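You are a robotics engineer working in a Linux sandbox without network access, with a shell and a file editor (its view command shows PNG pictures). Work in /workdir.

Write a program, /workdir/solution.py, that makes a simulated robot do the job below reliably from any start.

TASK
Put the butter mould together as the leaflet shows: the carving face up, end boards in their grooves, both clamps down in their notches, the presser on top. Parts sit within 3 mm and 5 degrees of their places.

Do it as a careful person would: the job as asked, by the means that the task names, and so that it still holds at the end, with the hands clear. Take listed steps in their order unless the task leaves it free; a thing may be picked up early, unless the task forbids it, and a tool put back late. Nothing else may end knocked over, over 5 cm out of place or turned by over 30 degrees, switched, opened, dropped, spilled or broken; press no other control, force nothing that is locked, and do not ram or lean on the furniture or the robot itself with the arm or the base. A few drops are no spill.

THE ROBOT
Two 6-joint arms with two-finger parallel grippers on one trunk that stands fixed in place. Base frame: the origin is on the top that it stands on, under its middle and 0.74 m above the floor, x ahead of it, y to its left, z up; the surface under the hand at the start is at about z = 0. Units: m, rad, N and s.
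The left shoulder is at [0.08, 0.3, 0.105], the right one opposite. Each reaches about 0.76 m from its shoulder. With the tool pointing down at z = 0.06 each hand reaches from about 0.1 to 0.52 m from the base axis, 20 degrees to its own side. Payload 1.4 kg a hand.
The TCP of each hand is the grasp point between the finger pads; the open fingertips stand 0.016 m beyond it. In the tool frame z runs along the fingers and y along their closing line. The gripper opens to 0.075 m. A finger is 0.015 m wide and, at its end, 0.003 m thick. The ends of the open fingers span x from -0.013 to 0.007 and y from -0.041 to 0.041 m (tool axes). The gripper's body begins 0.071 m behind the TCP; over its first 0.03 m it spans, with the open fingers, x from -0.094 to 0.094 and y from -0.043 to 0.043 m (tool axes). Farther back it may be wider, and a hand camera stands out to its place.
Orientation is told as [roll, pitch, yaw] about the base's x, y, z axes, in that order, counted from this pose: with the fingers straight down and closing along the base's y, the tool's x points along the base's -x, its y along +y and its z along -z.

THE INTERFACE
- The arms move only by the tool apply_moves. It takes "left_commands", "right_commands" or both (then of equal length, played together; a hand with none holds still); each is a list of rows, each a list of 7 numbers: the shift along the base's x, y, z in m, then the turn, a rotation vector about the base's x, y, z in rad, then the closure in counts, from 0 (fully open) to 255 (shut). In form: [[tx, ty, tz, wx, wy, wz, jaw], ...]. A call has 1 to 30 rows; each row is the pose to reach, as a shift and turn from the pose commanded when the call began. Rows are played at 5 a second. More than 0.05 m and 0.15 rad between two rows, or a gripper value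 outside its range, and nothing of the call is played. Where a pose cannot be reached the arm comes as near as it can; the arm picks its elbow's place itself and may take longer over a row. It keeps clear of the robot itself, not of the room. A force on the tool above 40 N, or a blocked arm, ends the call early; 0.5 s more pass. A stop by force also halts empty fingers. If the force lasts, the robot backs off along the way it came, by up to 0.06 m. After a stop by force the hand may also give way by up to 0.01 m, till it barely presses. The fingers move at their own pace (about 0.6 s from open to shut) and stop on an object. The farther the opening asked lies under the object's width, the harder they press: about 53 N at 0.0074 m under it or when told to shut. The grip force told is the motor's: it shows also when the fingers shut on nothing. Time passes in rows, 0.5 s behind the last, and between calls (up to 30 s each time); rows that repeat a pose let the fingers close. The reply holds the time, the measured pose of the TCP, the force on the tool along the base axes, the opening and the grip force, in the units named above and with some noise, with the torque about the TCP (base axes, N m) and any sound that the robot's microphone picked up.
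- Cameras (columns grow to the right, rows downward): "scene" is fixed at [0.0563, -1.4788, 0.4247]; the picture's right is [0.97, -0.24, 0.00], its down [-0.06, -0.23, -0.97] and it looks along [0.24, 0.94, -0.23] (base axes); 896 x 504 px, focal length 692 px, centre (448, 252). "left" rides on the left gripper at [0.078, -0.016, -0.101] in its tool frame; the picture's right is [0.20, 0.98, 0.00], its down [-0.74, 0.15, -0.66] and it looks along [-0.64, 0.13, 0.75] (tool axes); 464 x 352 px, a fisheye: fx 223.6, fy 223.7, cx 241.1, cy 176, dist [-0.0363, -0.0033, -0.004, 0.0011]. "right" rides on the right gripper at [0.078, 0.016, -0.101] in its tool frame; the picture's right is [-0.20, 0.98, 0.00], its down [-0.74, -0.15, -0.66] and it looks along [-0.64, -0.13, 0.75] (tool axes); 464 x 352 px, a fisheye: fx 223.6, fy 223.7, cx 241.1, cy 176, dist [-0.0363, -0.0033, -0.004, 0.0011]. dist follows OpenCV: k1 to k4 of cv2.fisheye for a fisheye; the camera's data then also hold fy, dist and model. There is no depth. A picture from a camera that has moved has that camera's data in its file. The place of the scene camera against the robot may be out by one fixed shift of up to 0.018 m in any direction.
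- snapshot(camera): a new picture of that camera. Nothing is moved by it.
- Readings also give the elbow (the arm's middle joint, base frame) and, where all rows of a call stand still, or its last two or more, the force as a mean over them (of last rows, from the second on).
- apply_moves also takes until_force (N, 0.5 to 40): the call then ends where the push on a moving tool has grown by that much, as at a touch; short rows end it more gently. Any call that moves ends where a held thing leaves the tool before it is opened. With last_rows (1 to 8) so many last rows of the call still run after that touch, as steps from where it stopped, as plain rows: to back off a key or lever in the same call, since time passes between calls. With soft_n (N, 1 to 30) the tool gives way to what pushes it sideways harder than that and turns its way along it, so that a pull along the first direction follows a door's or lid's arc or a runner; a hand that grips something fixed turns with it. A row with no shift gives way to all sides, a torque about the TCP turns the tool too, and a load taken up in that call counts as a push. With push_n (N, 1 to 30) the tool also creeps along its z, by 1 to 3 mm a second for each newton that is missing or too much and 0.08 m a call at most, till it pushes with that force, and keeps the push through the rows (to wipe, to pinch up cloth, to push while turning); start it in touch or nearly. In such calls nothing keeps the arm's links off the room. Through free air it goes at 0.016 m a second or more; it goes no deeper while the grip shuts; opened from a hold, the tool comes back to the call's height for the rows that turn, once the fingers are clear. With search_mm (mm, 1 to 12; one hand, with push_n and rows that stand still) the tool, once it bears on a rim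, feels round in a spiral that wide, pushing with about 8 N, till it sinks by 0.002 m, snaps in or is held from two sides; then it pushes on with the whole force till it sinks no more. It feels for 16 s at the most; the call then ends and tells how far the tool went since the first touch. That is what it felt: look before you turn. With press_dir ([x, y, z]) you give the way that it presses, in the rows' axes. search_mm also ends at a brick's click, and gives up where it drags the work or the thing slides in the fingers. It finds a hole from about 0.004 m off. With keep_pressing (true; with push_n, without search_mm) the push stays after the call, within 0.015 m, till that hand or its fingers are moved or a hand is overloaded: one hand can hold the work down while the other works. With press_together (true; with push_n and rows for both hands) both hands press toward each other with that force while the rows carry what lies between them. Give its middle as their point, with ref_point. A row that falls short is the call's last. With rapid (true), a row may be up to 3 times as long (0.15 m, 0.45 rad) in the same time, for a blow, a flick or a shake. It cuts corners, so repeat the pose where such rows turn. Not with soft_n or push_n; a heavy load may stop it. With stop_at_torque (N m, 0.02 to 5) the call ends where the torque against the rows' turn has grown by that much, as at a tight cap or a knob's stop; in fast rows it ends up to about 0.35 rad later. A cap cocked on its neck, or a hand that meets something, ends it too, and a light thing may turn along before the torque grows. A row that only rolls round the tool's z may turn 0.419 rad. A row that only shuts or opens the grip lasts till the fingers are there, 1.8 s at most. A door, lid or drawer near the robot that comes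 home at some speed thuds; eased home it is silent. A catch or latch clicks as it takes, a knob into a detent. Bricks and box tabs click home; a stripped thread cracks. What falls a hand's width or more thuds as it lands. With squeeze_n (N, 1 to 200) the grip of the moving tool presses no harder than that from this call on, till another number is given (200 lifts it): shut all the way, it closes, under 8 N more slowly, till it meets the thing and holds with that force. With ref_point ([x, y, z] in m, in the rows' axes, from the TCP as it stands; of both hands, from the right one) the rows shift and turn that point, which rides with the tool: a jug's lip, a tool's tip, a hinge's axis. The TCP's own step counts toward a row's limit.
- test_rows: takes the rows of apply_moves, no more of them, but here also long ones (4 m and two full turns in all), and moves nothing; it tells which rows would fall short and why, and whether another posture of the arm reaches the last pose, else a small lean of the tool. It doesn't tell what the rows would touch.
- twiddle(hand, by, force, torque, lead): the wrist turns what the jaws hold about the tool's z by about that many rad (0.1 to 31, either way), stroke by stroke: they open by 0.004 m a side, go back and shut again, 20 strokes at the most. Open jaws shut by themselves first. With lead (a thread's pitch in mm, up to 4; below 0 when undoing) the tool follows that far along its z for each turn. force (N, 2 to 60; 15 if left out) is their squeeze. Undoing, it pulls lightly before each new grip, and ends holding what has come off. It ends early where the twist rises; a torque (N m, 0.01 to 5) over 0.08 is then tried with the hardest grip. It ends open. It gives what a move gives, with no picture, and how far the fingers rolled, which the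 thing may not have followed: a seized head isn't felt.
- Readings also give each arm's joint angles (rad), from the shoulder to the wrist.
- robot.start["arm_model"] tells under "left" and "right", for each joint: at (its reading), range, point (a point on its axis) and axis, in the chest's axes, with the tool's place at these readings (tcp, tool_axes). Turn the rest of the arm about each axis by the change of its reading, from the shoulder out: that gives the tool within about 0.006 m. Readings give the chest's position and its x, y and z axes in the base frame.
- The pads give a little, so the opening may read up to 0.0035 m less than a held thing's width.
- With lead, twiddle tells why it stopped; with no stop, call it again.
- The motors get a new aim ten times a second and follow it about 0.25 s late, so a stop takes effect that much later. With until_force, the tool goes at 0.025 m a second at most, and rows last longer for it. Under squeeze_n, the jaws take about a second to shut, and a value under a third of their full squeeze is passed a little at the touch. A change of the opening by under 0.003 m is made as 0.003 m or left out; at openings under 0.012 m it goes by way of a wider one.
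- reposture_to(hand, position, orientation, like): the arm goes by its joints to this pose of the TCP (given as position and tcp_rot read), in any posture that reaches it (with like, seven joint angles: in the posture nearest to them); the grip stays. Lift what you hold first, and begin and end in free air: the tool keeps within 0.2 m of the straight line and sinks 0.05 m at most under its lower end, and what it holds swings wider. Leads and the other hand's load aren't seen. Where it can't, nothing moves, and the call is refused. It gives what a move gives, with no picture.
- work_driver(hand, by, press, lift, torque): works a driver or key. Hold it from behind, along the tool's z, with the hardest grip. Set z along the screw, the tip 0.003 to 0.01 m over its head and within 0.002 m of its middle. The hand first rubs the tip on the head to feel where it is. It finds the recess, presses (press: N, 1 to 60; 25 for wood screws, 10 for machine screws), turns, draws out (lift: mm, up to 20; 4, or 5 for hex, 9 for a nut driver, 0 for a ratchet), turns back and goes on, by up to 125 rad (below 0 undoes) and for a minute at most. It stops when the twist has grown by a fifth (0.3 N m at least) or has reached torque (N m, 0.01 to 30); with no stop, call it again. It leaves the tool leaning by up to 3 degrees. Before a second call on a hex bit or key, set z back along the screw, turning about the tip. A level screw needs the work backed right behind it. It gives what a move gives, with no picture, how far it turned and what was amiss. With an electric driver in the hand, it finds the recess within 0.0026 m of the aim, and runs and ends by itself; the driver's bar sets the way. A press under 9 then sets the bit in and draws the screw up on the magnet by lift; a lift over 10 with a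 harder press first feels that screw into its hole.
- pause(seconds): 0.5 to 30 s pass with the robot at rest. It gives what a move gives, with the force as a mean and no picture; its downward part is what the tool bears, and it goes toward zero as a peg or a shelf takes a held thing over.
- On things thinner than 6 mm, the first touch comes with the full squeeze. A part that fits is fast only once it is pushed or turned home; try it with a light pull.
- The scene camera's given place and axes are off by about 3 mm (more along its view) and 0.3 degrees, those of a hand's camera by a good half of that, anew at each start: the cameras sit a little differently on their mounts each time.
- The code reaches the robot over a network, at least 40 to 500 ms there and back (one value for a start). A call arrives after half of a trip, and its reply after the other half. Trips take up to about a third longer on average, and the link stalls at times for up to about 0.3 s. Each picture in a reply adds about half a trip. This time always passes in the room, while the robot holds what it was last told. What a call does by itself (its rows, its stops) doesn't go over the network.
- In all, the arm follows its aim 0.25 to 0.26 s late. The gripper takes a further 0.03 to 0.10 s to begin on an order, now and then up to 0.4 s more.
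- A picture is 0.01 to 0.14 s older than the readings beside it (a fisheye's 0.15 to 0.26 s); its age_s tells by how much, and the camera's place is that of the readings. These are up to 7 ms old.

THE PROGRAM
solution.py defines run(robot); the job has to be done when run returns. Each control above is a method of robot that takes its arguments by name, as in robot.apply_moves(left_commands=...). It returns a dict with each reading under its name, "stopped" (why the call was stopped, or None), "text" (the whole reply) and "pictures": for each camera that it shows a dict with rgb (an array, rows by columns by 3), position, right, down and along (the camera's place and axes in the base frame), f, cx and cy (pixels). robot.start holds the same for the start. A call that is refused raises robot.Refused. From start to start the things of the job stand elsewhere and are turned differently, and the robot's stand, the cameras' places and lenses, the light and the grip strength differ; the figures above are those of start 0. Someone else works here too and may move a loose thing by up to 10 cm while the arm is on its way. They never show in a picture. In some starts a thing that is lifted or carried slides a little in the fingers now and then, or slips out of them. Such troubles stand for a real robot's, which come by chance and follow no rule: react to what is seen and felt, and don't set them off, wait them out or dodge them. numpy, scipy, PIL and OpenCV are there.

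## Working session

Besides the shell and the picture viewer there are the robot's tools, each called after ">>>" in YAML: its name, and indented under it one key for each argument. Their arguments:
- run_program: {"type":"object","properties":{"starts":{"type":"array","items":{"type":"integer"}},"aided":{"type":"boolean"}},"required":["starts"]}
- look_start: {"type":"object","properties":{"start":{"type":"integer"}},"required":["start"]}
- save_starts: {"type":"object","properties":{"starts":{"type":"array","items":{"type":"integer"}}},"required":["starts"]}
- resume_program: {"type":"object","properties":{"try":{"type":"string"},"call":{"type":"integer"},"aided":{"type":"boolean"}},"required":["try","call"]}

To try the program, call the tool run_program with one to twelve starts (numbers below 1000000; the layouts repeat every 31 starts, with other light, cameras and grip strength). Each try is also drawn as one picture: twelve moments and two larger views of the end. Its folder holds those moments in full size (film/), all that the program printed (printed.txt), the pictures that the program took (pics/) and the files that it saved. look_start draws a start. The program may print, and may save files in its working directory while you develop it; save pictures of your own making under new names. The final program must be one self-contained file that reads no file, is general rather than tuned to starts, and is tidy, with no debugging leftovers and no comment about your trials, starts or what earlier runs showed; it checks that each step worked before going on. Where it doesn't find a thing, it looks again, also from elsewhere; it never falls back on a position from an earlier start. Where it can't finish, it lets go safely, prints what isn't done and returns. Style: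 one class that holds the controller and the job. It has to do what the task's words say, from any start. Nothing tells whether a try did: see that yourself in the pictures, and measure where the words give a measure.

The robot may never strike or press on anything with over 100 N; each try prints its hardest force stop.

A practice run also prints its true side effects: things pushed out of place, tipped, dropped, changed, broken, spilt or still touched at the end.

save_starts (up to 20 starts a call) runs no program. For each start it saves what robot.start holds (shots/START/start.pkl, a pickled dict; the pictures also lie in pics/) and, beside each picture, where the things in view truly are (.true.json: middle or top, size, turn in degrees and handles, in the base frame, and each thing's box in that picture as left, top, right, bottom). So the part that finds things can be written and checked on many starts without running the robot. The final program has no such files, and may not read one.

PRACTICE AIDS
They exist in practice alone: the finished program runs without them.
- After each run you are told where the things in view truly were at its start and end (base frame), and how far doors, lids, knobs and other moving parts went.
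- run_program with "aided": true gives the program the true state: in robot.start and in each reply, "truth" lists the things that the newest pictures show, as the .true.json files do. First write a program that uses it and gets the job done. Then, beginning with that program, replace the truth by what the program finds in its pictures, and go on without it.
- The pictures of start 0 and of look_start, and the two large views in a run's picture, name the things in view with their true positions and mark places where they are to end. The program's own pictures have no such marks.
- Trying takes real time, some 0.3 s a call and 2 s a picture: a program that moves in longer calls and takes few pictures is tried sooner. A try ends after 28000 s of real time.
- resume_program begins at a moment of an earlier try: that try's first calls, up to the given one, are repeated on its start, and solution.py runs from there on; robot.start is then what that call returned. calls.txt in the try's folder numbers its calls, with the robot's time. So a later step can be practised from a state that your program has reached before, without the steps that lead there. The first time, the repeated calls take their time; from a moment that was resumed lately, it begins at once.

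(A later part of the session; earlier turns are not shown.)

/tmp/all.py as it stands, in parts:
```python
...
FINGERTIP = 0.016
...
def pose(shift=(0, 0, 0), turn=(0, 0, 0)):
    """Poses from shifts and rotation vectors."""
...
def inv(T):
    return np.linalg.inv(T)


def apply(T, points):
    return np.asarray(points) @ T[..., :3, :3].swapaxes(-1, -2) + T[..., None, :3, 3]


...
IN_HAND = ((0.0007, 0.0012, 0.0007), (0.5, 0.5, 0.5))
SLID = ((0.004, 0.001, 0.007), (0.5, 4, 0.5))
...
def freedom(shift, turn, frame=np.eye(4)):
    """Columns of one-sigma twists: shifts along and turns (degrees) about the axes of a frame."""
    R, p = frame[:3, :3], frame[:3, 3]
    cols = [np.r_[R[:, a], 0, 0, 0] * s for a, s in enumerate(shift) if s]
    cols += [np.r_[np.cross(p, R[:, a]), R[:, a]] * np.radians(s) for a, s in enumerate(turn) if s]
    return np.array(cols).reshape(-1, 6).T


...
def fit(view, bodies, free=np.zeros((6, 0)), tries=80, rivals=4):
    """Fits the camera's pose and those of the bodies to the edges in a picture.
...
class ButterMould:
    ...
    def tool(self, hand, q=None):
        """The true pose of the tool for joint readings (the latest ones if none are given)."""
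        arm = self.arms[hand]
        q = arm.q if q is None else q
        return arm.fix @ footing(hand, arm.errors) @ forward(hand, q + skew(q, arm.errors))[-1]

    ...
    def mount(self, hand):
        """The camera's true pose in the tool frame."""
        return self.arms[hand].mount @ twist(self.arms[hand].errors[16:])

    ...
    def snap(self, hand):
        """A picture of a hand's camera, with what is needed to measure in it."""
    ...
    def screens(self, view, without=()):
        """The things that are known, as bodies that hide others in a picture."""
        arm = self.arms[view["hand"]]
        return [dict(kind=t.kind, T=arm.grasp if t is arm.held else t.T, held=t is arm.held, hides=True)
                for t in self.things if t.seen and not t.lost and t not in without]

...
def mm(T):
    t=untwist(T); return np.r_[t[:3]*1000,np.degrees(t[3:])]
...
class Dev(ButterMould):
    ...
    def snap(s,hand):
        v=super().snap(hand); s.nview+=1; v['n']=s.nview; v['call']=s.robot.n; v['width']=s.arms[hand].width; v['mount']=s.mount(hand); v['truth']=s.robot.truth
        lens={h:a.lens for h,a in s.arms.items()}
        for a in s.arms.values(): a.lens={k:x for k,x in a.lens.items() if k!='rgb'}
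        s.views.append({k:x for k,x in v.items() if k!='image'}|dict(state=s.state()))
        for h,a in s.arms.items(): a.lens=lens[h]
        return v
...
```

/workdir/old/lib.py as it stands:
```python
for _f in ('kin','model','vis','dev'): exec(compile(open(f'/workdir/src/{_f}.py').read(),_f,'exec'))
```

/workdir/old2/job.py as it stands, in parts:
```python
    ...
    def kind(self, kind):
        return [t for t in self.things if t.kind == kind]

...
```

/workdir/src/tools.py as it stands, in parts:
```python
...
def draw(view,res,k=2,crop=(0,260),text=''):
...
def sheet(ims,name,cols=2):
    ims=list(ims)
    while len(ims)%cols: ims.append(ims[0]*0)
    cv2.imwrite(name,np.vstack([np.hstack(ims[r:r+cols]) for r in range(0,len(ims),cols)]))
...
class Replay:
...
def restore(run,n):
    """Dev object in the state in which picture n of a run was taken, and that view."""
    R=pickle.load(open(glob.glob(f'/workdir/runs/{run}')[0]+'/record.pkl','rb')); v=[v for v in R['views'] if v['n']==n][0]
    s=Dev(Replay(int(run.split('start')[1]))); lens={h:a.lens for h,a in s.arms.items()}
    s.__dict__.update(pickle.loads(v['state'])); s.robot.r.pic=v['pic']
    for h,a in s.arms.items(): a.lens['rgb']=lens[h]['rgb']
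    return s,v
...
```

```bash
cd /workdir && cat src/dev.py src/exp7.py lib.py show.py brief.py fake.py
```

```text
import pickle, json, time, traceback, os
np.set_printoptions(precision=2,suppress=True,linewidth=200)
KIND={'butter mould base':'base','grooved mould side':'side','mould end board':'end','mould clamp':'clamp','carved print plate':'plate','butter presser':'presser','mould side board':'rack','mould presser board':'tray'}
def mm(T):
    t=untwist(T); return np.r_[t[:3]*1000,np.degrees(t[3:])]
LOG=[]
def log(*a):
    LOG.append(' '.join(str(x) for x in a))
class Counted:
    def __init__(s,robot): s.r=robot; s.n=0; s.start=robot.start; s.Refused=robot.Refused; s.last=robot.start; s.pics=0; s.t=0; s.truth=None; s.known=[]
    def __getattr__(s,name):
        def call(**kw):
            s.n+=1
            if name=='snapshot': s.pics+=1
            r=getattr(s.r,name)(**kw)
            if 'truth' in r and name=='snapshot':
                tr=r['truth']; s.truth=tr['things'] if isinstance(tr,dict) else tr
                for t in s.truth:
                    key=(t['name'],np.array([*t['centre'],t.get('tilt',0)/500]))
                    if not any(k==key[0] and np.abs(v-key[1]).max()<0.004 for k,v in s.known):
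                        s.known.append(key); log('   truth',KIND.get(t['name'],t['name']),(np.array(t['centre'])*1000).round(),'yaw',t.get('yaw'),'tilt',t.get('tilt'))
            if 't' in r: s.t=r['t']; s.last=r
            if r.get('stopped'): log('   STOP',s.n,r['stopped'],[r[h+'_position'] for h in SIGN])
            odd=[k for k in r if 'reach' in k or 'sound' in k or 'short' in k or 'hear' in k]
            if odd: log('   ODD',s.n,[(k,r[k]) for k in odd])
            return r
        return call
class Dev(ButterMould):
    quiet=False
    def __init__(s,robot):
        super().__init__(Counted(robot)); s.record=[]; s.nview=0; s.views=[]
    def state(s):
        return pickle.dumps({k:v for k,v in s.__dict__.items() if k not in('robot','record','views','arms')}|dict(arms=s.arms))
    def snap(s,hand):
        v=super().snap(hand); s.nview+=1; v['n']=s.nview; v['call']=s.robot.n; v['width']=s.arms[hand].width; v['mount']=s.mount(hand); v['truth']=s.robot.truth
        lens={h:a.lens for h,a in s.arms.items()}
        for a in s.arms.values(): a.lens={k:x for k,x in a.lens.items() if k!='rgb'}
        s.views.append({k:x for k,x in v.items() if k!='image'}|dict(state=s.state()))
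        for h,a in s.arms.items(): a.lens=lens[h]
        return v
    def discover_landmark(s,*a):
        s.quiet=True; super().discover_landmark(*a); s.quiet=False
    def discover_part(s,*a):
        s.quiet=True; super().discover_part(*a); s.quiet=False
    def saw(s,view,bodies,result,what):
        txt='none' if result is None else ' '.join(f"{b['kind']}:{m:.2f}/{c:.0f}" for b,m,c in zip(bodies,result['match'],result['cover']))
        if result is not None: txt+=f" s {result['score']:.1f} d {mm(inv(view['C'])@result['C']) if what=='camera' else mm(inv(bodies[0]['T'])@result['T'][0])}"
        if not s.quiet: log(f"  fit {len(s.record)} pic {view['n']} call {view['call']} {view['hand']}",txt)
        s.record.append(dict(n=view['n'],res=None if result is None else dict(edges=dict(uv=result['edges']['uv'].astype(np.float32)),near=result['near']),text=txt))
    def trace(s,text,hand=None,T=None):
        if hand is None: return log(text,'@',s.robot.n)
        a=s.arms[hand]; G=s.in_hand(hand) if a.held is not None else np.eye(4)
        r=s.robot.last
        log(' ',text,'@',s.robot.n,mm(inv(T@G)@s.tool(hand)@G),'w',a.width,'F',r.get(hand+'_force'),'bias',np.degrees(a.bias).round(1))
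    def save(s):
        log('calls',s.robot.n,'pics',s.robot.pics,'t',s.robot.t,'cpu',round(time.process_time()))
        for h,a in s.arms.items(): log(h,'foot',mm(twist(a.errors[:6])),'off',np.degrees(a.errors[6:12]),'sag',a.errors[12:16]*1000,'mount',mm(twist(a.errors[16:])))
        open('log.txt','w').write('\n'.join(LOG)+'\n'); pickle.dump(dict(fits=s.record,views=s.views),open('record.pkl','wb'))
def run(robot):
    s=Dev(robot)
    try:
        try: s.work()
        except LookupError as trouble:
            if type(trouble) is not LookupError: raise
            print("Giving up,", trouble)
        s.finish()
    except Exception: log(traceback.format_exc()[-1200:]); print(traceback.format_exc().split('\n')[-2])
    s.save()
import sys,glob,pickle,time
exec(compile(''.join(open(f'/workdir/src/{_f}.py').read() for _f in ('kin','model','vis','srch','ctl','see','job','dev')),'/tmp/all.py','exec'))
open('/tmp/all.py','w').write(''.join(open(f'/workdir/src/{_f}.py').read() for _f in ('kin','model','vis','srch','ctl','see','job','dev')))
exec(open('/workdir/src/tools.py').read())
exec(open('/workdir/lib.py').read())
R=pickle.load(open(glob.glob(f'/workdir/runs/{sys.argv[1]}')[0]+'/record.pkl','rb')); V={v['n']:v for v in R['views']}; k=float(sys.argv[3]) if len(sys.argv)>3 else 1.5; ims=[]
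for a in sys.argv[2].split(','):
    if a[0]=='p': ims.append(draw(V[int(a[1:])],None,k,(0,280),a))
    else:
        F=[R['fits'][int(i)] for i in a.split('+')]; ims.append(draw(V[F[0]['n']],[f['res'] for f in F],k,(0,280),a+' '+F[0]['text'][:80]))
sheet(ims,'/workdir/v/a.png',min(len(ims),2 if k>1.6 else 3))
import sys,glob,re
for d in sorted(glob.glob('/workdir/runs/'+sys.argv[1])):
    out=[];hov=pr=0
    for l in open(d+'/log.txt'):
        l=l.rstrip()
        if l.startswith('== '): out.append('|'+' '.join(l.split()[1:3]));hov=pr=0
        elif l.startswith('  hover'): hov+=1
        elif l.startswith('  pressed'): pr+=1
        elif l.startswith('seated'):
            v=[abs(float(x)) for x in re.search(r'\[(.*)\]',l).group(1).split()]
            out.append(f"h{hov}p{pr}{'' if 'True' in l else ' NOT'}({max(v[:3]):.1f},{max(v[3:]):.1f})")
        elif l.startswith('  slid'):
            v=[float(x) for x in re.search(r'\[(.*)\]',l).group(1).split()]; out.append(f"slid({max(v[:3],key=abs):.0f},{max(v[3:],key=abs):.0f})")
        elif l.startswith('TROUBLE'): out.append('\n   !'+l[8:])
        elif 'STOP' in l or 'Error' in l: out.append('\n   '+l.strip()[:110])
        elif l.startswith('FOUND') and any(o.startswith('|') for o in out): out.append('FOUND '+l.split()[1])
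        elif l.startswith('calls'): out.append('| '+' '.join(l.split()[:4]+l.split()[6:]))
    print(d.split('/')[-1],' '.join(out))
# offline smoke test: ideal arms, blank pictures, perception replaced by the start's truth
import sys,pickle,json
ns={}; exec(compile(open('/workdir/solution.py').read(),'/workdir/solution.py','exec'),ns); globals().update(ns)
N=int(sys.argv[1]); MODE=sys.argv[2] if len(sys.argv)>2 else ''
TR={}
for c in ('scene','left','right'):
    for t in json.load(open(f'/workdir/shots/{N}/pics/000_{c}.true.json'))['things']: TR[(t['name'],tuple(t['centre']))]=t
class R:
    Refused=type('Refused',(Exception,),{})
    def __init__(s,n):
        s.start=pickle.load(open(f'/workdir/shots/{n}/start.pkl','rb'))
        s.T={h:forward(h,read_joints(s.start,h))[-1] for h in SIGN}; s.w={h:.075 for h in SIGN}; s.t=0; s.obj={h:0 for h in SIGN}
    def reply(s):
        r=dict(stopped=None,text='',t=s.t)
        for h,T in s.T.items():
            q=joints(h,T);g=SIGN[h];j=(q-(0,0,0,0,np.pi/2*(1-g),0))*(-g,1,1,1,g,-g)
            r.update({h+'_position':T[:3,3],h+'_tcp_rot':Rotation.from_matrix((T@TOOL_DOWN)[:3,:3]).as_euler('xyz'),h+'_width':s.w[h],h+'_joint angles':np.insert(j,2,0),h+'_force':[0,0,0]})
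        return r
    def reposture_to(s,hand,position,orientation):
        s.T[hand]=pose(position,Rotation.from_euler('xyz',orientation).as_rotvec())@TOOL_DOWN; return s.reply()
    def apply_moves(s,**kw):
        for h in SIGN:
            rows=kw.get(h+'_commands')
            if rows:
                rows=np.array(rows);d=np.diff(np.r_[np.zeros((1,7)),rows],axis=0)
                assert len(rows)<=30 and norm(d[:,:3]).max()<=.05 and norm(d[:,3:6]).max()<=.15,(d,)
                Ts=pose(turn=rows[:,3:6])@s.T[h];Ts[:,:3,3]=s.T[h][:3,3]+rows[:,:3]; m=margin(joints(h,Ts)).min()
                if m<-0.01: log('LIMIT',h,round(m,2))
                s.T[h]=Ts[-1];s.w[h]=max(s.obj[h],.075*(1-rows[-1,6]/255)) if rows[-1,6]==255 else .075*(1-rows[-1,6]/255);s.t+=len(rows)*.2+.5
        return s.reply()
    def snapshot(s,camera):
        p=dict(s.start['pictures'][camera]);p['rgb']=p['rgb']*0+100;return dict(pictures={camera:p})
B=ns['ButterMould']
def survey(s,spot):
    if not s.missing(): return
    for k in (*LANDMARKS,'plate','presser'):
        t=[t for t in TR.values() if KIND.get(t['name'])==k][0]; m=s.all(k)[0]
        T=flat(*t['centre'][:2],0 if k in LANDMARKS else 0.008,np.radians(t['yaw']))
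        if k in LANDMARKS: s.move(m,T); m.lost=False
        else: s.rest(m,T)
        m.seen=True
    for t in s.things: t.seen=True
    s.scenery=(s.all('tray')[0].T,BESIDE_TRAY)
    if MODE:
        rng=np.random.default_rng(N)
        for k in MODE.split(','):
            t=s.all(k)[0]; sh=SHAPES[k]
            while True:
                T=flat(rng.uniform(.2,.38),rng.uniform(-.3,.3),0,rng.uniform(0,6.3))@CUBE[rng.integers(24)]; T=raised(T,-apply(T,sh.corners)[:,2].min())
                if np.abs(T[2,:3])@sh.size<sh.size.min()+.001 and s.room(apply(T,sh.skin)+(0,0,.001),0.,t,floor=-1)>.01: break
            s.rest(t,T); log('dropped',k,mm(T))
def look(s,hand,thing):
    if thing.kind not in LANDMARKS and not s.holder(thing): s.rest(thing,thing.T)
if 'exp6' not in MODE: B.survey=survey; B.look=look
_take=B.take
def take(s,hand,thing,grip):
    s.robot.r.obj[hand]=grip.width-.0005; return _take(s,hand,thing,grip)
B.take=take
_put=B.put
_play=B.play
def play(s,hand,way,opening=None):
    a=s.arms[hand]; way=np.array(way)
    if a.held is not None and a.held.kind!='base' and s.task[1] is not None:
        P=s.tool(hand,way)@s.in_hand(hand); z=s.task[1][0][2,3]
        if norm((P[-1]-s.base.T@s.task[1][0])[:2,3])<.01: way=s.solve(hand,raised(s.tool(hand,way),np.maximum(z-P[:,2,3],0)))
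    return _play(s,hand,way,opening)
B.play=play
def logp(*a):
    t=' '.join(str(x) for x in a); print(t[:170],flush=True)
ns['log']=log=logp
import os;os.makedirs('/tmp/fk',exist_ok=True);os.chdir('/tmp/fk')
ns['run'](R(N))
```

```bash
cd /workdir && python3 brief.py '013_*'; grep -n "== presser" runs/013_start35/log.txt; awk '/== presser/{f=1} f' runs/013_start35/log.txt | cut -c1-190 | head -90
```

```text
013_start35 |base left |plate right slid(-2,1) h2p1(0.4,0.2) |side left h2p1(0.6,0.4) |side left slid(-5,-2) h2p1(0.4,0.1) |end left h1p1(0.3,0.4) |end left h1p1(0.2,0.2) |clamp right h2p1(0.3,0.5) |clamp left h2p1(0.8,0.2) |presser left 
   !the fingers met something on their way to the presser @ 242 |presser right slid(-1,-3) slid(-11,-1) 
   !the presser does not enter its seat @ 298 slid(-3,-5) 
   !the presser does not enter its seat @ 343 
   !the presser does not enter its seat @ 388 slid(9,-2) slid(-2,-2) h25p4(1.7,1.3) | calls 414 pics 105 cpu 80
013_start38 |base left |plate right h1p1(0.7,0.2) |side left slid(-1,1) h1p1(0.3,0.3) |side left h1p1(0.4,0.4) |end left h1p1(0.2,0.3) |end left h1p1(0.3,0.1) |clamp right h2p1(0.4,0.3) |clamp right h2p1(0.3,0.3) |presser right h1p1(1.1,0.2) | calls 226 pics 65 cpu 48
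013_start42 |base left |plate right h1p1(0.5,0.3) |side left h1p1(0.3,0.3) |side left h1p1(0.4,0.3) |end left h1p1(0.7,0.4) |end left h1p1(0.3,0.2) |clamp right h2p1(0.5,0.5) |clamp right h2p1(0.3,0.3) |presser right h1p1(0.4,0.4) | calls 240 pics 67 cpu 53
013_start52 |base left |plate right h1p1(0.9,0.4) |side left h1p1(0.3,0.2) |side left h1p1(0.6,0.1) |end left h1p1(0.5,0.4) |end left h1p1(0.5,0.2) |clamp right h2p1(0.6,0.4) |clamp right slid(-3,6) h2p1(0.4,0.3) |presser right h1p1(1.8,0.8) | calls 257 pics 71 cpu 58
320:== presser left cost 0.03 grip [-0.   -0.    0.05  0.09 -0.16  1.04] 0.055 @ 234
330:== presser right cost 0.06 grip [-0.   -0.01  0.05  0.27 -0.27  1.55] 0.055 @ 242
== presser left cost 0.03 grip [-0.   -0.    0.05  0.09 -0.16  1.04] 0.055 @ 234
  fit 265 pic 63 call 236 left tray:0.98/25 s 23.6 d [-2.09  0.18  0.05 -0.16  0.22 -0.12]
  fit 266 pic 63 call 236 left presser:0.47/40 s -1.8 d [ 0.12  2.38  0.66 -0.63  0.11 -0.03]
  fit 267 pic 63 call 236 left presser:1.00/56 s 34.1 d [  1.15  -3.07   1.31 -15.6   -0.73  -0.21]
  fit 268 pic 64 call 238 left tray:1.00/19 s 17.7 d [-0.34 -0.94  0.12  0.25 -0.18  0.19]
  fit 269 pic 64 call 238 left presser:1.00/51 s 38.9 d [-0.64  1.77  1.48 -0.25 -0.23  0.05]
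  fit 270 pic 64 call 238 left presser:1.00/51 s 41.8 d [-0.67  1.82  1.55 -0.14 -0.25  0.05]
   ODD 239 [('left hand out of reach, approached as far as the arm can', 'row 13 (row 13: joint 4 at its end (1 is at the shoulder); short by 0.014 m and 0.052 rad)')]
  at grip @ 241 [14.76 -0.51  3.2   0.09 -0.18 -0.23] w 0.0552 F [-4.9, 5.7, -1.1] bias [ 0.1  1.7 -1.7  1.7  0.   0.2]
TROUBLE the fingers met something on their way to the presser @ 242
== presser right cost 0.06 grip [-0.   -0.01  0.05  0.27 -0.27  1.55] 0.055 @ 242
  fit 271 pic 65 call 245 right tray:0.97/26 s 19.5 d [ 2.18 -0.31 -1.97  0.09 -0.04 -0.04]
  fit 272 pic 65 call 245 right presser:0.96/59 s 40.5 d [ 0.67 -1.88 -1.21  0.08  0.03 -0.07]
  fit 273 pic 65 call 245 right presser:0.96/59 s 43.0 d [ 0.7  -1.95 -1.23 -0.01 -0.   -0.1 ]
  fit 274 pic 66 call 247 right tray:0.97/20 s 15.5 d [ 0.76 -0.48  0.24  0.04 -0.09 -0.03]
  fit 275 pic 66 call 247 right presser:1.00/57 s 44.8 d [-0.29  0.29  0.29  0.17  0.31  0.06]
  fit 276 pic 66 call 247 right presser:1.00/57 s 45.0 d [-0.29  0.27  0.35  0.19  0.45  0.15]
  at grip @ 250 [-1.02  0.   -0.48 -0.03  0.02  0.08] w 0.0552 F [-2.7, -2.5, -0.2] bias [ 0.1 -0.2 -0.2  0.  -0.   0. ]
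  gripped @ 251 [-1.01 -0.36 -0.88  0.06  0.05  0.06] w 0.0272 F [-3.1, -1.6, 0.4] bias [ 0.1 -0.2 -0.2  0.  -0.   0. ]
   truth presser [210.  85. 139.] yaw 11.0 tilt 0
  fit 277 pic 67 call 255 right presser:0.88/56 s 7.9 d [-0.26  0.14 -0.79  0.06  1.11 -3.12]
  fit 278 pic 67 call 255 right presser:0.58/56 s 6.6 d [-1.25 -0.67  0.03  4.45  0.22 -0.37]
  fit 279 pic 67 call 255 right base:0.82/46 side:0.00/0 side:0.88/34 end:0.63/0 end:0.99/2 clamp:0.94/22 clamp:0.84/18 plate:1.00/1 s 54.1 d [-0.37 -0.8  -1.77  0.14  0.05 -0.18]
   truth presser [208.  88. 116.] yaw 14.0 tilt 2
  fit 280 pic 68 call 257 right presser:0.84/56 s 0.3 d [-0.06 -0.06 -0.6  -0.12  1.18 -2.98]
  fit 281 pic 68 call 257 right presser:0.75/56 s 1.3 d [-0.09 -0.02 -0.51 -0.63  1.21 -2.3 ]
  fit 282 pic 68 call 257 right base:0.81/52 side:0.00/0 side:0.94/18 end:0.00/0 end:0.21/0 clamp:0.93/27 clamp:0.87/28 plate:0.00/0 s 62.5 d [ 0.57 -0.4   0.04 -0.1   0.12  0.03]
   truth presser [208.  89. 111.] yaw 13.0 tilt 6
  fit 283 pic 69 call 262 right presser:0.49/54 s -4.1 d [-1.29  0.57  0.31  0.18  0.61 -0.64]
  fit 284 pic 69 call 262 right presser:0.57/58 s 1.9 d [-1.35 -5.6   0.12  0.39  0.5  -0.33]
  fit 285 pic 69 call 262 right base:0.87/46 side:0.00/0 side:0.95/18 end:0.07/0 end:0.16/0 clamp:0.91/39 clamp:0.88/31 plate:0.00/0 s 70.8 d [-0.21  0.02 -0.02 -0.06  0.03  0.01]
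  hover @ 262 [ 0.09 -0.35 14.04 -0.17  0.11  0.23] w 0.0272 F [0.6, -0.7, -2.3] bias [ 0.  -0.5 -0.2 -0.4  0.1  0.1]
  sunk to 0.004 @ 263 [ 0.05  2.59  9.57  0.76 -0.51  0.06] w 0.027 F [-1.5, -2.3, 0.4] bias [ 0.  -0.5 -0.2 -0.4  0.1  0.1]
  fit 286 pic 70 call 267 right presser:0.41/55 s -8.3 d [-0.86  0.33  0.57  0.02  0.14 -0.15]
  fit 287 pic 70 call 267 right presser:0.56/58 s -2.1 d [-0.13 -6.26 -1.81  5.33 -0.05 -0.03]
  slid [-0.06 -0.06 -0.6  -0.12  1.18 -2.98] @ 267
  fit 288 pic 70 call 267 right base:0.87/46 side:0.00/0 side:0.93/18 end:0.20/0 end:1.00/0 clamp:0.89/39 clamp:0.89/29 plate:0.00/0 s 67.9 d [-0.4   0.03 -0.12  0.14 -0.01 -0.  ]
  hover @ 267 [ 0.54 -0.83 15.98 -0.13  0.01  0.02] w 0.027 F [0.3, -0.1, -1.7] bias [ 0.1 -0.2 -0.6 -0.1  0.1  0.1]
  sunk to 0.004 @ 268 [ 2.77  0.02 12.61  0.59 -1.03  0.14] w 0.027 F [-0.5, -2.4, 0.4] bias [ 0.1 -0.2 -0.6 -0.1  0.1  0.1]
   truth side [199. 125.  46.] yaw -164.0 tilt 1
  fit 289 pic 71 call 272 right presser:0.42/56 s -8.7 d [ 0.03  0.33  0.14  0.16 -0.39  0.53]
  fit 290 pic 71 call 272 right presser:0.67/57 s 6.1 d [ -1.19 -10.7    2.84  -1.33   0.16   0.16]
  slid [ -1.19 -10.7    2.84  -1.33   0.16   0.16] @ 272
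  fit 291 pic 71 call 272 right base:0.84/48 side:0.00/0 side:0.99/10 end:0.00/0 end:0.00/0 clamp:0.95/29 clamp:0.88/29 plate:0.00/0 s 63.7 d [-0.3  -0.   -0.01 -0.06  0.29 -0.12]
  hover @ 272 [  0.05 -11.24  17.93  -1.53   0.24   0.45] w 0.027 F [0.6, -0.3, -2.5] bias [ 0.  -0.  -0.6 -0.4  0.2  0.1]
  sunk to 0.004 @ 273 [-0.09 -9.99 15.63 -0.76 -0.3   0.34] w 0.027 F [0.2, -0.3, 5.6] bias [ 0.  -0.  -0.6 -0.4  0.2  0.1]
   truth side [199. 125.  46.] yaw -165.0 tilt 3
   truth end [150.  76.  51.] yaw 105.0 tilt 2
   truth side [217.  59.  46.] yaw 15.0 tilt 3
   truth end [266. 109.  51.] yaw 105.0 tilt 2
  fit 292 pic 72 call 277 right presser:0.68/57 s 6.5 d [-0.24  1.32  0.13 -0.14 -0.34  0.02]
  fit 293 pic 72 call 277 right presser:0.64/56 s 10.2 d [-1.85 -5.44 12.5   1.15  0.33  0.44]
  fit 294 pic 72 call 277 right base:0.80/47 side:0.00/0 side:1.00/2 end:0.00/0 end:0.00/0 clamp:0.88/28 clamp:0.89/30 plate:0.00/0 s 49.5 d [-0.97 -1.65 -2.15 -0.34  0.15 -0.13]
  hover @ 277 [-1.59 -9.64 17.52 -1.53 -0.43 -0.02] w 0.027 F [0.6, -1.8, 2.2] bias [ 0.3  0.   0.3 -1.7  1.6  0.7]
  sunk to 0.004 @ 278 [-2.3  -8.47 15.75 -0.54 -0.88  0.01] w 0.027 F [1.1, -2.6, 5.7] bias [ 0.3  0.   0.3 -1.7  1.6  0.7]
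   truth base [207.  95.  14.] yaw 13.0 tilt 0
   truth side [199. 130.  46.] yaw -167.0 tilt 3
   truth end [148.  83.  51.] yaw 103.0 tilt 2
   truth clamp [283. 115.  68.] yaw -77.0 tilt 1
   truth side [215.  63.  46.] yaw 13.0 tilt 3
   truth clamp [131.  79.  69.] yaw -77.0 tilt 1
   truth plate [207.  95.  30.] yaw -167.0 tilt 0
   truth presser [205.  97. 108.] yaw 8.0 tilt 8
  fit 295 pic 73 call 282 right presser:0.65/58 s 6.3 d [ 0.32  0.28 -0.59  0.19  0.06 -1.04]
  fit 296 pic 73 call 282 right presser:0.76/58 s 12.4 d [ 0.65 -2.52 -0.05 -3.46  0.75 -0.76]
  fit 297 pic 73 call 282 right base:0.80/43 side:0.00/0 side:1.00/9 end:0.00/0 end:0.00/0 clamp:0.90/30 clamp:0.91/40 plate:0.00/0 s 54.1 d [-4.52 -1.89 -3.5   0.05  1.79 -0.96]
  hover @ 282 [-1.6  -7.58 15.07 -0.42  0.92  1.04] w 0.027 F [-1.1, -4.2, -0.5] bias [ 0.2  0.6 -0.3 -1.7  1.6  0.7]
  sunk to 0.004 @ 283 [-1.66 -1.66 11.88  0.19  0.25  0.61] w 0.027 F [2.2, -1.7, 6.0] bias [ 0.2  0.6 -0.3 -1.7  1.6  0.7]
   truth clamp [129.  84.  68.] yaw -78.0 tilt 1
   truth presser [204. 101. 106.] yaw 8.0 tilt 9
  fit 298 pic 74 call 287 right presser:0.69/58 s 5.5 d [-0.43 -1.69  0.63 -0.46  0.56 -1.27]
  fit 299 pic 74 call 287 right presser:0.78/59 s 14.9 d [-0.56 -8.08  1.24 -1.7   0.76 -1.36]
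  fit 300 pic 74 call 287 right base:0.79/45 side:0.00/0 side:0.99/11 end:0.00/0 end:0.00/0 clamp:0.83/34 clamp:0.90/41 plate:0.00/0 s 59.4 d [-3.62 -0.52 -2.24  0.19  1.34 -0.72]
  hover @ 287 [-1.68 -7.92 14.06 -1.27  0.96  1.41] w 0.027 F [-0.7, -4.7, -2.9] bias [ 0.1  0.2 -1.  -0.8  0.5  0.6]
  sunk to 0.004 @ 288 [-1.87 -6.24 13.77  0.09 -0.03  0.9 ] w 0.027 F [3.0, -0.7, 2.8] bias [ 0.1  0.2 -1.  -0.8  0.5  0.6]
   truth base [206. 100.  14.] yaw 11.0 tilt 0
   truth side [200. 135.  46.] yaw -169.0 tilt 3
   truth end [147.  90.  51.] yaw 100.0 tilt 2
   truth side [212.  67.  46.] yaw 11.0 tilt 3
   truth end [265. 113.  51.] yaw 100.0 tilt 2
   truth plate [206. 100.  30.] yaw -169.0 tilt 0
  fit 301 pic 75 call 292 right presser:0.71/57 s 5.7 d [-0.93 -1.72  0.86 -0.66  0.61 -1.11]
  fit 302 pic 75 call 292 right presser:0.82/58 s 16.7 d [-0.53 -5.47  1.26 -5.74  0.69 -1.38]
  fit 303 pic 75 call 292 right base:0.75/43 side:0.00/0 side:1.00/9 end:0.00/0 end:0.00/0 clamp:0.91/33 clamp:0.89/41 plate:0.00/0 s 54.8 d [-1.42 -1.4  -1.71  0.01  1.18 -0.61]
  hover @ 292 [-2.06 -7.15 13.97 -1.29  0.88  1.59] w 0.027 F [0.3, -1.4, 0.7] bias [-0.   0.1 -0.8 -1.7  0.   0.5]
  sunk to 0.004 @ 293 [-1.27 -5.9  12.91 -0.32  0.61  0.82] w 0.027 F [0.8, -0.5, 3.4] bias [-0.   0.1 -0.8 -1.7  0.   0.5]
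   truth clamp [128.  91.  69.] yaw -81.0 tilt 1
  fit 304 pic 76 call 297 right presser:0.62/59 s -0.1 d [-1.   -1.97  0.8  -0.63  0.71 -1.15]
  fit 305 pic 76 call 297 right presser:0.75/59 s 13.3 d [-1.14 -8.83  1.41 -2.4   0.89 -1.16]
  fit 306 pic 76 call 297 right base:0.70/43 side:0.00/0 side:1.00/8 end:0.00/0 end:0.00/0 clamp:0.94/35 clamp:0.88/41 plate:0.00/0 s 52.0 d [-4.41 -1.57 -2.64  0.01  1.35 -0.67]
```

```bash
cd /workdir && cat src/tools.py; grep -h -B2 "^  slid" runs/01[123]*/log.txt | cut -c1-120 | grep -v "^--" | awk '{ if ($1=="fit") printf "%s s%s | ", $8,$10; else print }' | head -50
```

```text
def truth_bodies(things):
    return [dict(kind=KIND[t['name']],T=flat(t['centre'][0],t['centre'][1],t['foot_top_z'][0],np.radians(t['yaw'])),tilt=t['tilt']) for t in things if t['name'] in KIND]
def draw(view,res,k=2,crop=(0,260),text=''):
    im=cv2.resize(view['pic']['rgb'][...,::-1],None,fx=k,fy=k,interpolation=cv2.INTER_CUBIC)
    im=(255*(im/255.)**0.75).astype(np.uint8)
    cs,_=cv2.findContours(cv2.resize(view['mask'],None,fx=k,fy=k,interpolation=cv2.INTER_NEAREST),cv2.RETR_LIST,cv2.CHAIN_APPROX_NONE)
    cv2.drawContours(im,cs,-1,(255,128,128),1)
    for res in (res if isinstance(res,list) else [res]):
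      if res:
        for uv,n in zip(res['edges']['uv'],res['near']):
            p=np.round(((uv[[1,3]]+.5)*k-.5)*16).astype(int).tolist()
            cv2.line(im,tuple(p[0]),tuple(p[1]),(0,255,0) if n>0.3 else (0,255,255) if n>0.12 else (0,0,255),1,cv2.LINE_AA,4)
    im=im[int(crop[0]*k):int(crop[1]*k)].copy()
    for j,t in enumerate(text.split('\n')): cv2.putText(im,t,(5,18+18*j),0,0.5,(255,255,255),1,cv2.LINE_AA)
    return im
def sheet(ims,name,cols=2):
    ims=list(ims)
    while len(ims)%cols: ims.append(ims[0]*0)
    cv2.imwrite(name,np.vstack([np.hstack(ims[r:r+cols]) for r in range(0,len(ims),cols)]))
def outline(im,view,kind,T,k,col):
    S=SHAPES[kind]; P=inv(view['C'])@T
    for a,b in zip(project(view['pic'],apply(P,S.mid-S.half)),project(view['pic'],apply(P,S.mid+S.half))):
        cv2.line(im,tuple(np.round(((a+.5)*k-.5)*16).astype(int).tolist()),tuple(np.round(((b+.5)*k-.5)*16).astype(int).tolist()),col,1,cv2.LINE_AA,4)
class Replay:
    Refused=type('Refused',(Exception,),{})
    def __init__(s,n): s.start=pickle.load(open(f'/workdir/shots/{n%31}/start.pkl','rb')); s.pic=None
    def snapshot(s,camera): return dict(pictures={camera:s.pic})
def restore(run,n):
    """Dev object in the state in which picture n of a run was taken, and that view."""
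    R=pickle.load(open(glob.glob(f'/workdir/runs/{run}')[0]+'/record.pkl','rb')); v=[v for v in R['views'] if v['n']==n][0]
    s=Dev(Replay(int(run.split('start')[1]))); lens={h:a.lens for h,a in s.arms.items()}
    s.__dict__.update(pickle.loads(v['state'])); s.robot.r.pic=v['pic']
    for h,a in s.arms.items(): a.lens['rgb']=lens[h]['rgb']
    return s,v
def layout(n):
    TR={}
    for c in ('scene','left','right'):
        for t in json.load(open(f'/workdir/shots/{n%31}/pics/000_{c}.true.json'))['things']: TR[(t['name'],tuple(t['centre']))]=t
    return truth_bodies(TR.values())
plate:0.94/39 s16.9 | plate:0.94/40 s24.3 |   slid [ 1.2   0.86 -2.43  0.12  0.93 -0.18] @ 47
side:0.75/47 s10.3 | side:0.91/43 s20.3 |   slid [-0.34 -0.02 -4.88  0.06 -1.69 -0.1 ] @ 108
presser:0.41/55 s-8.3 | presser:0.56/58 s-2.1 |   slid [-0.06 -0.06 -0.6  -0.12  1.18 -2.98] @ 267
presser:0.42/56 s-8.7 | presser:0.67/57 s6.1 |   slid [ -1.19 -10.7    2.84  -1.33   0.16   0.16] @ 272
presser:0.40/58 s-6.9 | presser:0.62/58 s5.8 |   slid [ 0.37 -2.82 -1.52 -4.77  0.46 -1.61] @ 300
presser:0.66/57 s1.8 | presser:0.85/57 s15.1 |   slid [ 0.28  8.63 -1.5  -0.61  0.07 -2.19] @ 390
presser:0.78/57 s15.3 | presser:0.88/57 s19.8 |   slid [ 0.87 -2.1   0.6  -1.64 -0.9  -1.05] @ 400
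side:0.83/36 s13.2 | side:0.88/37 s17.0 |   slid [-0.77 -0.   -1.46 -0.01  0.98 -0.03] @ 69
clamp:0.64/27 s2.9 | clamp:0.93/27 s9.7 |   slid [-3.24 -0.58  1.24 -0.54  5.9   0.43] @ 225
```

```bash
cd /workdir && cat > /tmp/t.py <<'E'
exec(open('/workdir/lib.py').read())
ims=[]
for n in (67,68,69,70,71,73,75):
    s,v=restore('013_start35',n); s0,_=restore('013_start35',67)
    arm=s.arms['right']; anchor=s0.arms['right'].anchor
    view=s.snap('right'); thing=arm.held
    pads=inv(s.mount('right')@anchor)@pose((0,0,FINGERTIP-arm.grip.depth/2))
    for name,sl,sp in (('IN',IN_HAND,2.5),('SLID',SLID,3),('WIDE',((0.004,0.0012,0.007),(2.5,6,1)),4)):
        body=dict(kind='presser',T=view['C']@anchor,free=np.c_[freedom(*sl,pads),freedom((0,0,0),(0,0,sp))])
        r=fit(view,[body]+s.screens(view,[thing]),tries=150,rivals=5)
        print(n,name,f"{r['match'][0]:.2f} {r['cover'][0]:.0f} s {r['score']:.1f}",mm(inv(body['T'])@r['T'][0]),'tilt',np.degrees(np.arccos(r['T'][0][2,2])).round(1), 'c',(apply(r['T'][0],[(0,0,.03)])[0]*1000).round())
    ims.append(draw(view,r,1.4,(0,280),str(n)))
sheet(ims[1:],'/workdir/v/a.png',3)
E
python3 /tmp/t.py
```

```text
67 IN 0.92 56 s 31.9 [-0.41  0.31 -0.96  0.22  0.29 -4.26] tilt 0.3 c [200.  86. 140.]
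67 SLID 0.92 56 s 33.6 [-0.4   0.48 -1.1   0.33  0.24 -4.3 ] tilt 0.3 c [200.  86. 140.]
67 WIDE 0.92 56 s 34.4 [-0.39  0.45 -1.09  0.33  0.33 -4.25] tilt 0.4 c [200.  86. 140.]
68 IN 0.89 56 s 25.0 [-0.3   0.01 -0.76  0.04  0.21 -4.22] tilt 1.4 c [200.  87. 118.]
68 SLID 0.89 56 s 25.8 [-0.29  0.12 -0.86  0.1   0.19 -4.24] tilt 1.4 c [200.  87. 118.]
68 WIDE 0.89 56 s 26.6 [-0.27  0.11 -0.85  0.11  0.26 -4.2 ] tilt 1.3 c [200.  87. 118.]
69 IN 0.72 55 s 8.8 [-0.48 -0.73 -0.25 -0.35  0.13 -6.  ] tilt 1.0 c [198.  90. 112.]
69 SLID 0.93 57 s 25.3 [-0.82 -4.55 -0.48 -5.54  0.62 -5.76] tilt 5.6 c [199.  88. 112.]
69 WIDE 0.93 57 s 27.8 [-0.74 -4.61 -0.45 -5.54  0.88 -5.59] tilt 5.6 c [199.  88. 112.]
70 IN 0.67 55 s 1.5 [ 0.64 -1.41 -0.54 -0.36  0.2  -8.71] tilt 1.0 c [200.  89. 114.]
70 SLID 0.91 57 s 22.8 [-0.19 -5.19 -1.94 -6.65  0.   -9.06] tilt 6.6 c [200.  89. 113.]
70 WIDE 0.91 57 s 25.5 [-0.21 -5.2  -1.93 -6.67 -0.08 -9.14] tilt 6.6 c [199.  89. 113.]
71 IN 0.71 55 s 4.0 [ 0.08 -1.4  -0.66 -0.54  0.26 -8.66] tilt 1.1 c [201.  90. 113.]
71 SLID 0.91 57 s 23.4 [ 0.13 -4.78 -1.89 -6.11 -0.22 -9.14] tilt 6.4 c [201.  89. 111.]
71 WIDE 0.91 57 s 26.1 [ 0.07 -4.79 -1.89 -6.13 -0.41 -9.3 ] tilt 6.4 c [201.  89. 111.]
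73 IN 0.76 54 s 6.4 [-0.97 -1.51  0.15 -0.25  0.34 -8.22] tilt 0.6 c [195.  97. 112.]
73 SLID 0.89 57 s 20.8 [ 0.19 -5.99 -1.56 -7.4  -0.31 -8.85] tilt 6.6 c [197.  97. 110.]
73 WIDE 0.88 57 s 23.8 [ 0.12 -5.97 -1.55 -7.43 -0.55 -9.06] tilt 6.7 c [196.  97. 110.]
75 IN 0.66 56 s 0.9 [-1.4  -1.23 -0.44 -0.56  0.43 -7.48] tilt 0.7 c [195. 105. 109.]
75 SLID 0.86 56 s 19.1 [-0.45 -7.82 -1.11 -9.57 -0.04 -7.97] tilt 8.8 c [196. 103. 108.]
75 WIDE 0.86 56 s 22.6 [-0.48 -7.82 -1.1  -9.59 -0.14 -8.07] tilt 8.8 c [196. 103. 108.]
```

View /workdir/v/a.png

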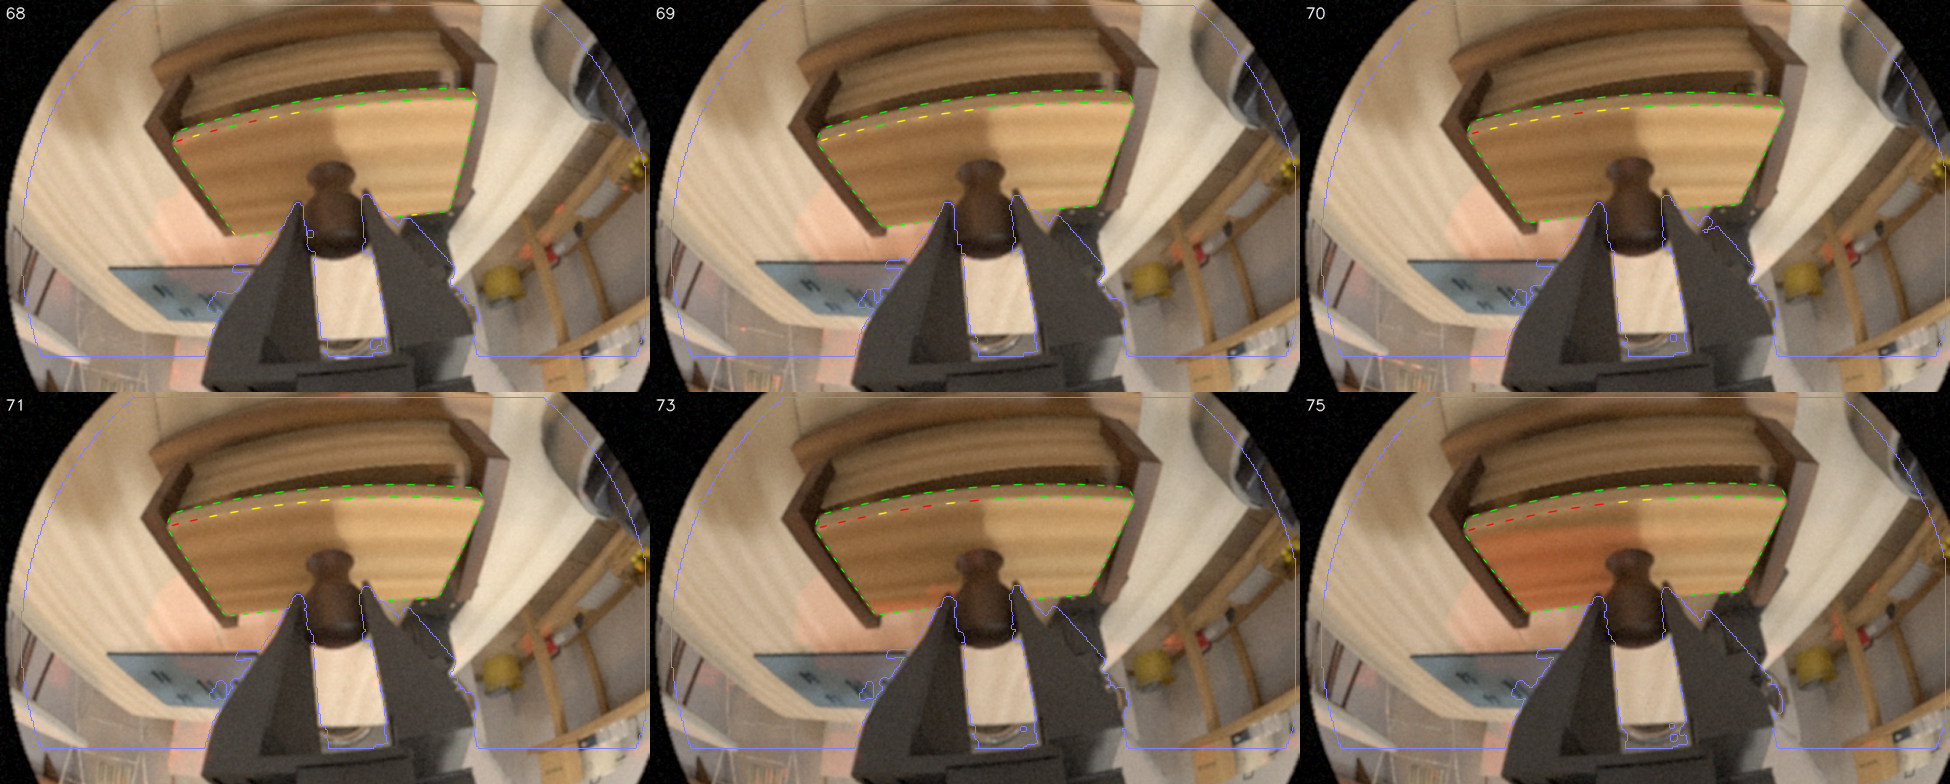

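```bash
cd /workdir && cat > /tmp/t.py <<'E'
exec(open('/workdir/lib.py').read())
for run in ('013_start35','013_start38','013_start42','013_start52'):
    R=pickle.load(open(f'/workdir/runs/{run}/record.pkl','rb'))
    s=Dev(Replay(int(run.split('start')[1]))); out=[]
    for v in R['views'][:68]:
        s.__dict__.update(pickle.loads(v['state'])); h=v['hand']; a=s.arms[h]
        if a.held is not None and not a.bias.any():
            d=(s.tool(h)-s.tool(h,a.goal))[:3,3]*1000
            out.append(f"{a.held.kind[:3]}{v['n']}:{d[0]:.0f},{d[1]:.0f},{d[2]:.0f}")
    print(run,' '.join(out))
E
python3 /tmp/t.py; grep -h "^  hover" runs/013_start{38,42,52}/log.txt | cut -c1-150 | head -30
```

```text
013_start35 pla11:3,-1,1 pla12:4,1,1 sid19:1,0,-1 sid20:-0,2,2 sid27:2,1,-3 sid28:1,1,-2 end35:-1,2,-1 end36:0,2,-1 end42:2,1,-2 end43:-0,-0,-1 cla49:-3,-4,-3 cla50:-3,1,-0 cla57:-1,-3,-5 cla58:1,-1,-4 pre67:1,-5,1 pre68:1,-2,-7
013_start38 pla9:1,-4,-2 pla10:0,1,3 sid16:-0,5,-2 sid17:-0,1,-1 sid23:-0,2,-1 sid24:1,0,1 end30:1,4,1 end31:2,1,2 end37:-2,2,1 end38:-0,1,0 cla44:0,-4,-1 cla45:0,-1,-0 cla52:-2,-3,-1 cla53:-0,-0,-2 pre60:1,-2,0 pre61:-0,-0,-1
013_start42 pla11:2,0,-3 pla12:2,-1,2 sid18:0,2,-2 sid19:1,1,-1 sid25:-3,2,-4 sid26:-0,0,-3 end32:-2,3,-2 end33:-2,-1,3 end39:0,2,0 end40:2,0,-0 cla46:-1,-1,-1 cla47:-1,1,-1 cla54:-1,-1,-0 cla55:-0,1,-3 pre62:1,-2,-3 pre63:2,-1,-3
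013_start52 pla15:-0,-1,-4 pla16:-0,-0,3 sid22:2,1,1 sid23:1,-1,-2 sid29:1,1,-1 sid30:2,-1,-2 end36:2,0,-1 end37:1,-2,-1 end43:2,0,-5 end44:2,1,-2 cla50:-1,-2,1 cla51:1,0,0 cla58:-2,-2,0 cla59:1,0,2 pre66:4,2,-4 pre67:1,-1,-4
  hover @ 43 [ 0.73  0.08 11.06  0.06 -0.11 -0.07] w 0.0544 F [0.8, 2.3, 0.3] bias [-0.1 -0.1 -0.1  0.2  0.2 -0. ]
  hover @ 69 [-0.69 -0.24 13.33 -0.25  1.23  0.39] w 0.0126 F [-0.3, 0.3, -1.2] bias [-0.  -0.1 -0.1 -0.   0.4  0. ]
  hover @ 93 [ 0.58 -1.05 12.75 -0.6  -0.33 -0.  ] w 0.0126 F [-0.6, 0.7, -0.7] bias [-0.  -0.4 -0.1  0.  -0.3  0.1]
  hover @ 117 [ 0.48  0.16 61.52 -0.07 -0.13 -0.02] w 0.009 F [0.9, 0.6, -0.3] bias [-0.1 -0.2  0.  -0.  -0.   0. ]
  hover @ 138 [ 0.05  0.14 61.61  0.05 -0.28  0.28] w 0.009 F [0.3, -1.4, 1.4] bias [-0. -0. -0.  0. -0.  0.]
  hover @ 162 [-0.79  0.13 41.61  0.01  0.38  0.07] w 0.0111 F [0.2, 1.1, 0.9] bias [-0.  -0.1  0.  -0.   0.  -0.1]
  hover @ 165 [ 0.41 -0.12 12.16 -0.3  -0.41 -0.05] w 0.0111 F [0.3, 0.0, -0.2] bias [-0.   0.  -0.  -0.   0.1 -0.1]
  hover @ 190 [-0.72 -0.72 40.77 -0.04  0.25 -0.16] w 0.0109 F [0.5, -0.1, -0.7] bias [-0.2 -0.2 -0.1 -0.2  0.1  0. ]
  hover @ 193 [ 0.58  0.07 11.68  0.16 -0.09 -0.2 ] w 0.0109 F [1.5, 0.6, 1.4] bias [-0.1 -0.2 -0.1 -0.1  0.  -0. ]
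  hover @ 217 [ 0.27  0.27 14.56  0.12  0.28  0.01] w 0.0268 F [0.6, 1.4, -0.9] bias [-0.1 -0.2 -0.3 -0.2 -0.  -0.1]
  hover @ 52 [ 0.06 -0.62 10.37  0.24  0.14  0.31] w 0.0544 F [0.6, 0.9, -0.2] bias [ 0.  -0.2 -0.2  0.1  0.1  0. ]
  hover @ 77 [-0.41 -0.35 13.52 -0.4   0.21 -0.27] w 0.0126 F [-2.3, 5.1, -2.4] bias [ 0.1 -0.2 -0.2 -0.  -0.2 -0.1]
  hover @ 101 [-1.06  0.08 12.66 -0.27  0.47  0.3 ] w 0.0126 F [0.0, -0.3, -2.0] bias [-0.  -0.3 -0.3  0.1  0.4 -0.1]
  hover @ 125 [-0.88 -0.51 60.72 -0.16 -0.05  0.08] w 0.0092 F [-0.7, -0.2, 0.3] bias [ 0.  -0.  -0.3  0.1  0.1 -0. ]
  hover @ 149 [ 1.22  0.3  62.94 -0.08 -0.07  0.  ] w 0.0092 F [1.7, -1.6, -0.4] bias [-0.  -0.2 -0.   0.   0.   0.1]
  hover @ 174 [ 0.31 -0.45 42.15 -0.06  0.03 -0.01] w 0.0112 F [0.8, 0.3, 1.7] bias [-0.1 -0.1 -0.1 -0.  -0.  -0.1]
  hover @ 178 [ 0.78  0.76 11.98  0.01 -0.27 -0.52] w 0.0112 F [0.5, 1.0, 0.7] bias [ 0.  -0.2 -0.1 -0.  -0.  -0. ]
  hover @ 203 [-0.58 -1.13 41.32 -0.05  0.17 -0.14] w 0.0112 F [-1.7, -2.0, -1.5] bias [ 0.  -0.2 -0.2  0.  -0.   0.1]
  hover @ 208 [ 0.61 -1.06 12.13  0.38 -0.4   0.07] w 0.0112 F [0.7, 1.2, -0.5] bias [ 0.  -0.2  0.   0.1 -0.2  0.1]
  hover @ 231 [-0.42  0.63 16.82  0.22  0.41 -0.02] w 0.0268 F [0.1, 0.4, -0.4] bias [ 0.  -0.3 -0.3  0.   0.5 -0. ]
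  hover @ 68 [-1.37  0.63  9.28  0.1  -0.24  0.56] w 0.0544 F [0.2, 2.4, 0.2] bias [-0.1 -0.3 -0.2  0.2 -0.2 -0. ]
  hover @ 94 [-0.49 -0.3  13.66  0.24 -0.18  0.18] w 0.0124 F [0.0, 0.4, -2.3] bias [-0.  -0.3 -0.2  0.3 -0.1  0. ]
  hover @ 117 [-1.72  0.57 11.61 -0.32  0.4   0.09] w 0.0124 F [-0.1, 0.7, -0.7] bias [-0.  -0.2 -0.1  0.2 -0.  -0.1]
  hover @ 139 [-0.49 -0.13 62.01 -0.28  0.03 -0.32] w 0.0088 F [0.8, -1.1, -0.4] bias [-0.1 -0.1  0.  -0.1  0.1 -0.1]
  hover @ 163 [ 1.41  1.29 60.93 -0.28  0.02 -0.26] w 0.0088 F [0.9, -1.7, -0.2] bias [-0.2 -0.4  0.2 -0.1 -0.  -0.1]
  hover @ 190 [-0.01 -0.5  41.96  0.04 -0.18  0.23] w 0.0112 F [-0.2, -1.7, -0.1] bias [ 0.   0.1 -0.1 -0.   0.1  0.2]
  hover @ 195 [ 0.23  0.93 10.47 -0.27 -0.05  0.34] w 0.0112 F [1.3, 2.8, 0.3] bias [-0.  -0.1 -0.3  0.3  0.1  0.1]
  hover @ 220 [-0.91 -0.96 42.01  0.06  0.07 -0.59] w 0.0112 F [-0.1, 0.8, -0.3] bias [-0.  -0.1 -0.2 -0.1  0.1 -0. ]
  hover @ 225 [ 1.56 -0.59 11.69 -0.32  5.49  0.81] w 0.0112 F [2.8, 4.1, 2.1] bias [ 0.1 -0.1  0.1  0.9 -0.1 -0. ]
  hover @ 248 [-0.19 -0.65 15.44  0.13  0.15  0.03] w 0.0272 F [-0.2, 1.7, -1.2] bias [ 0.1 -0.4 -0.2  0.   0.   0.1]
```

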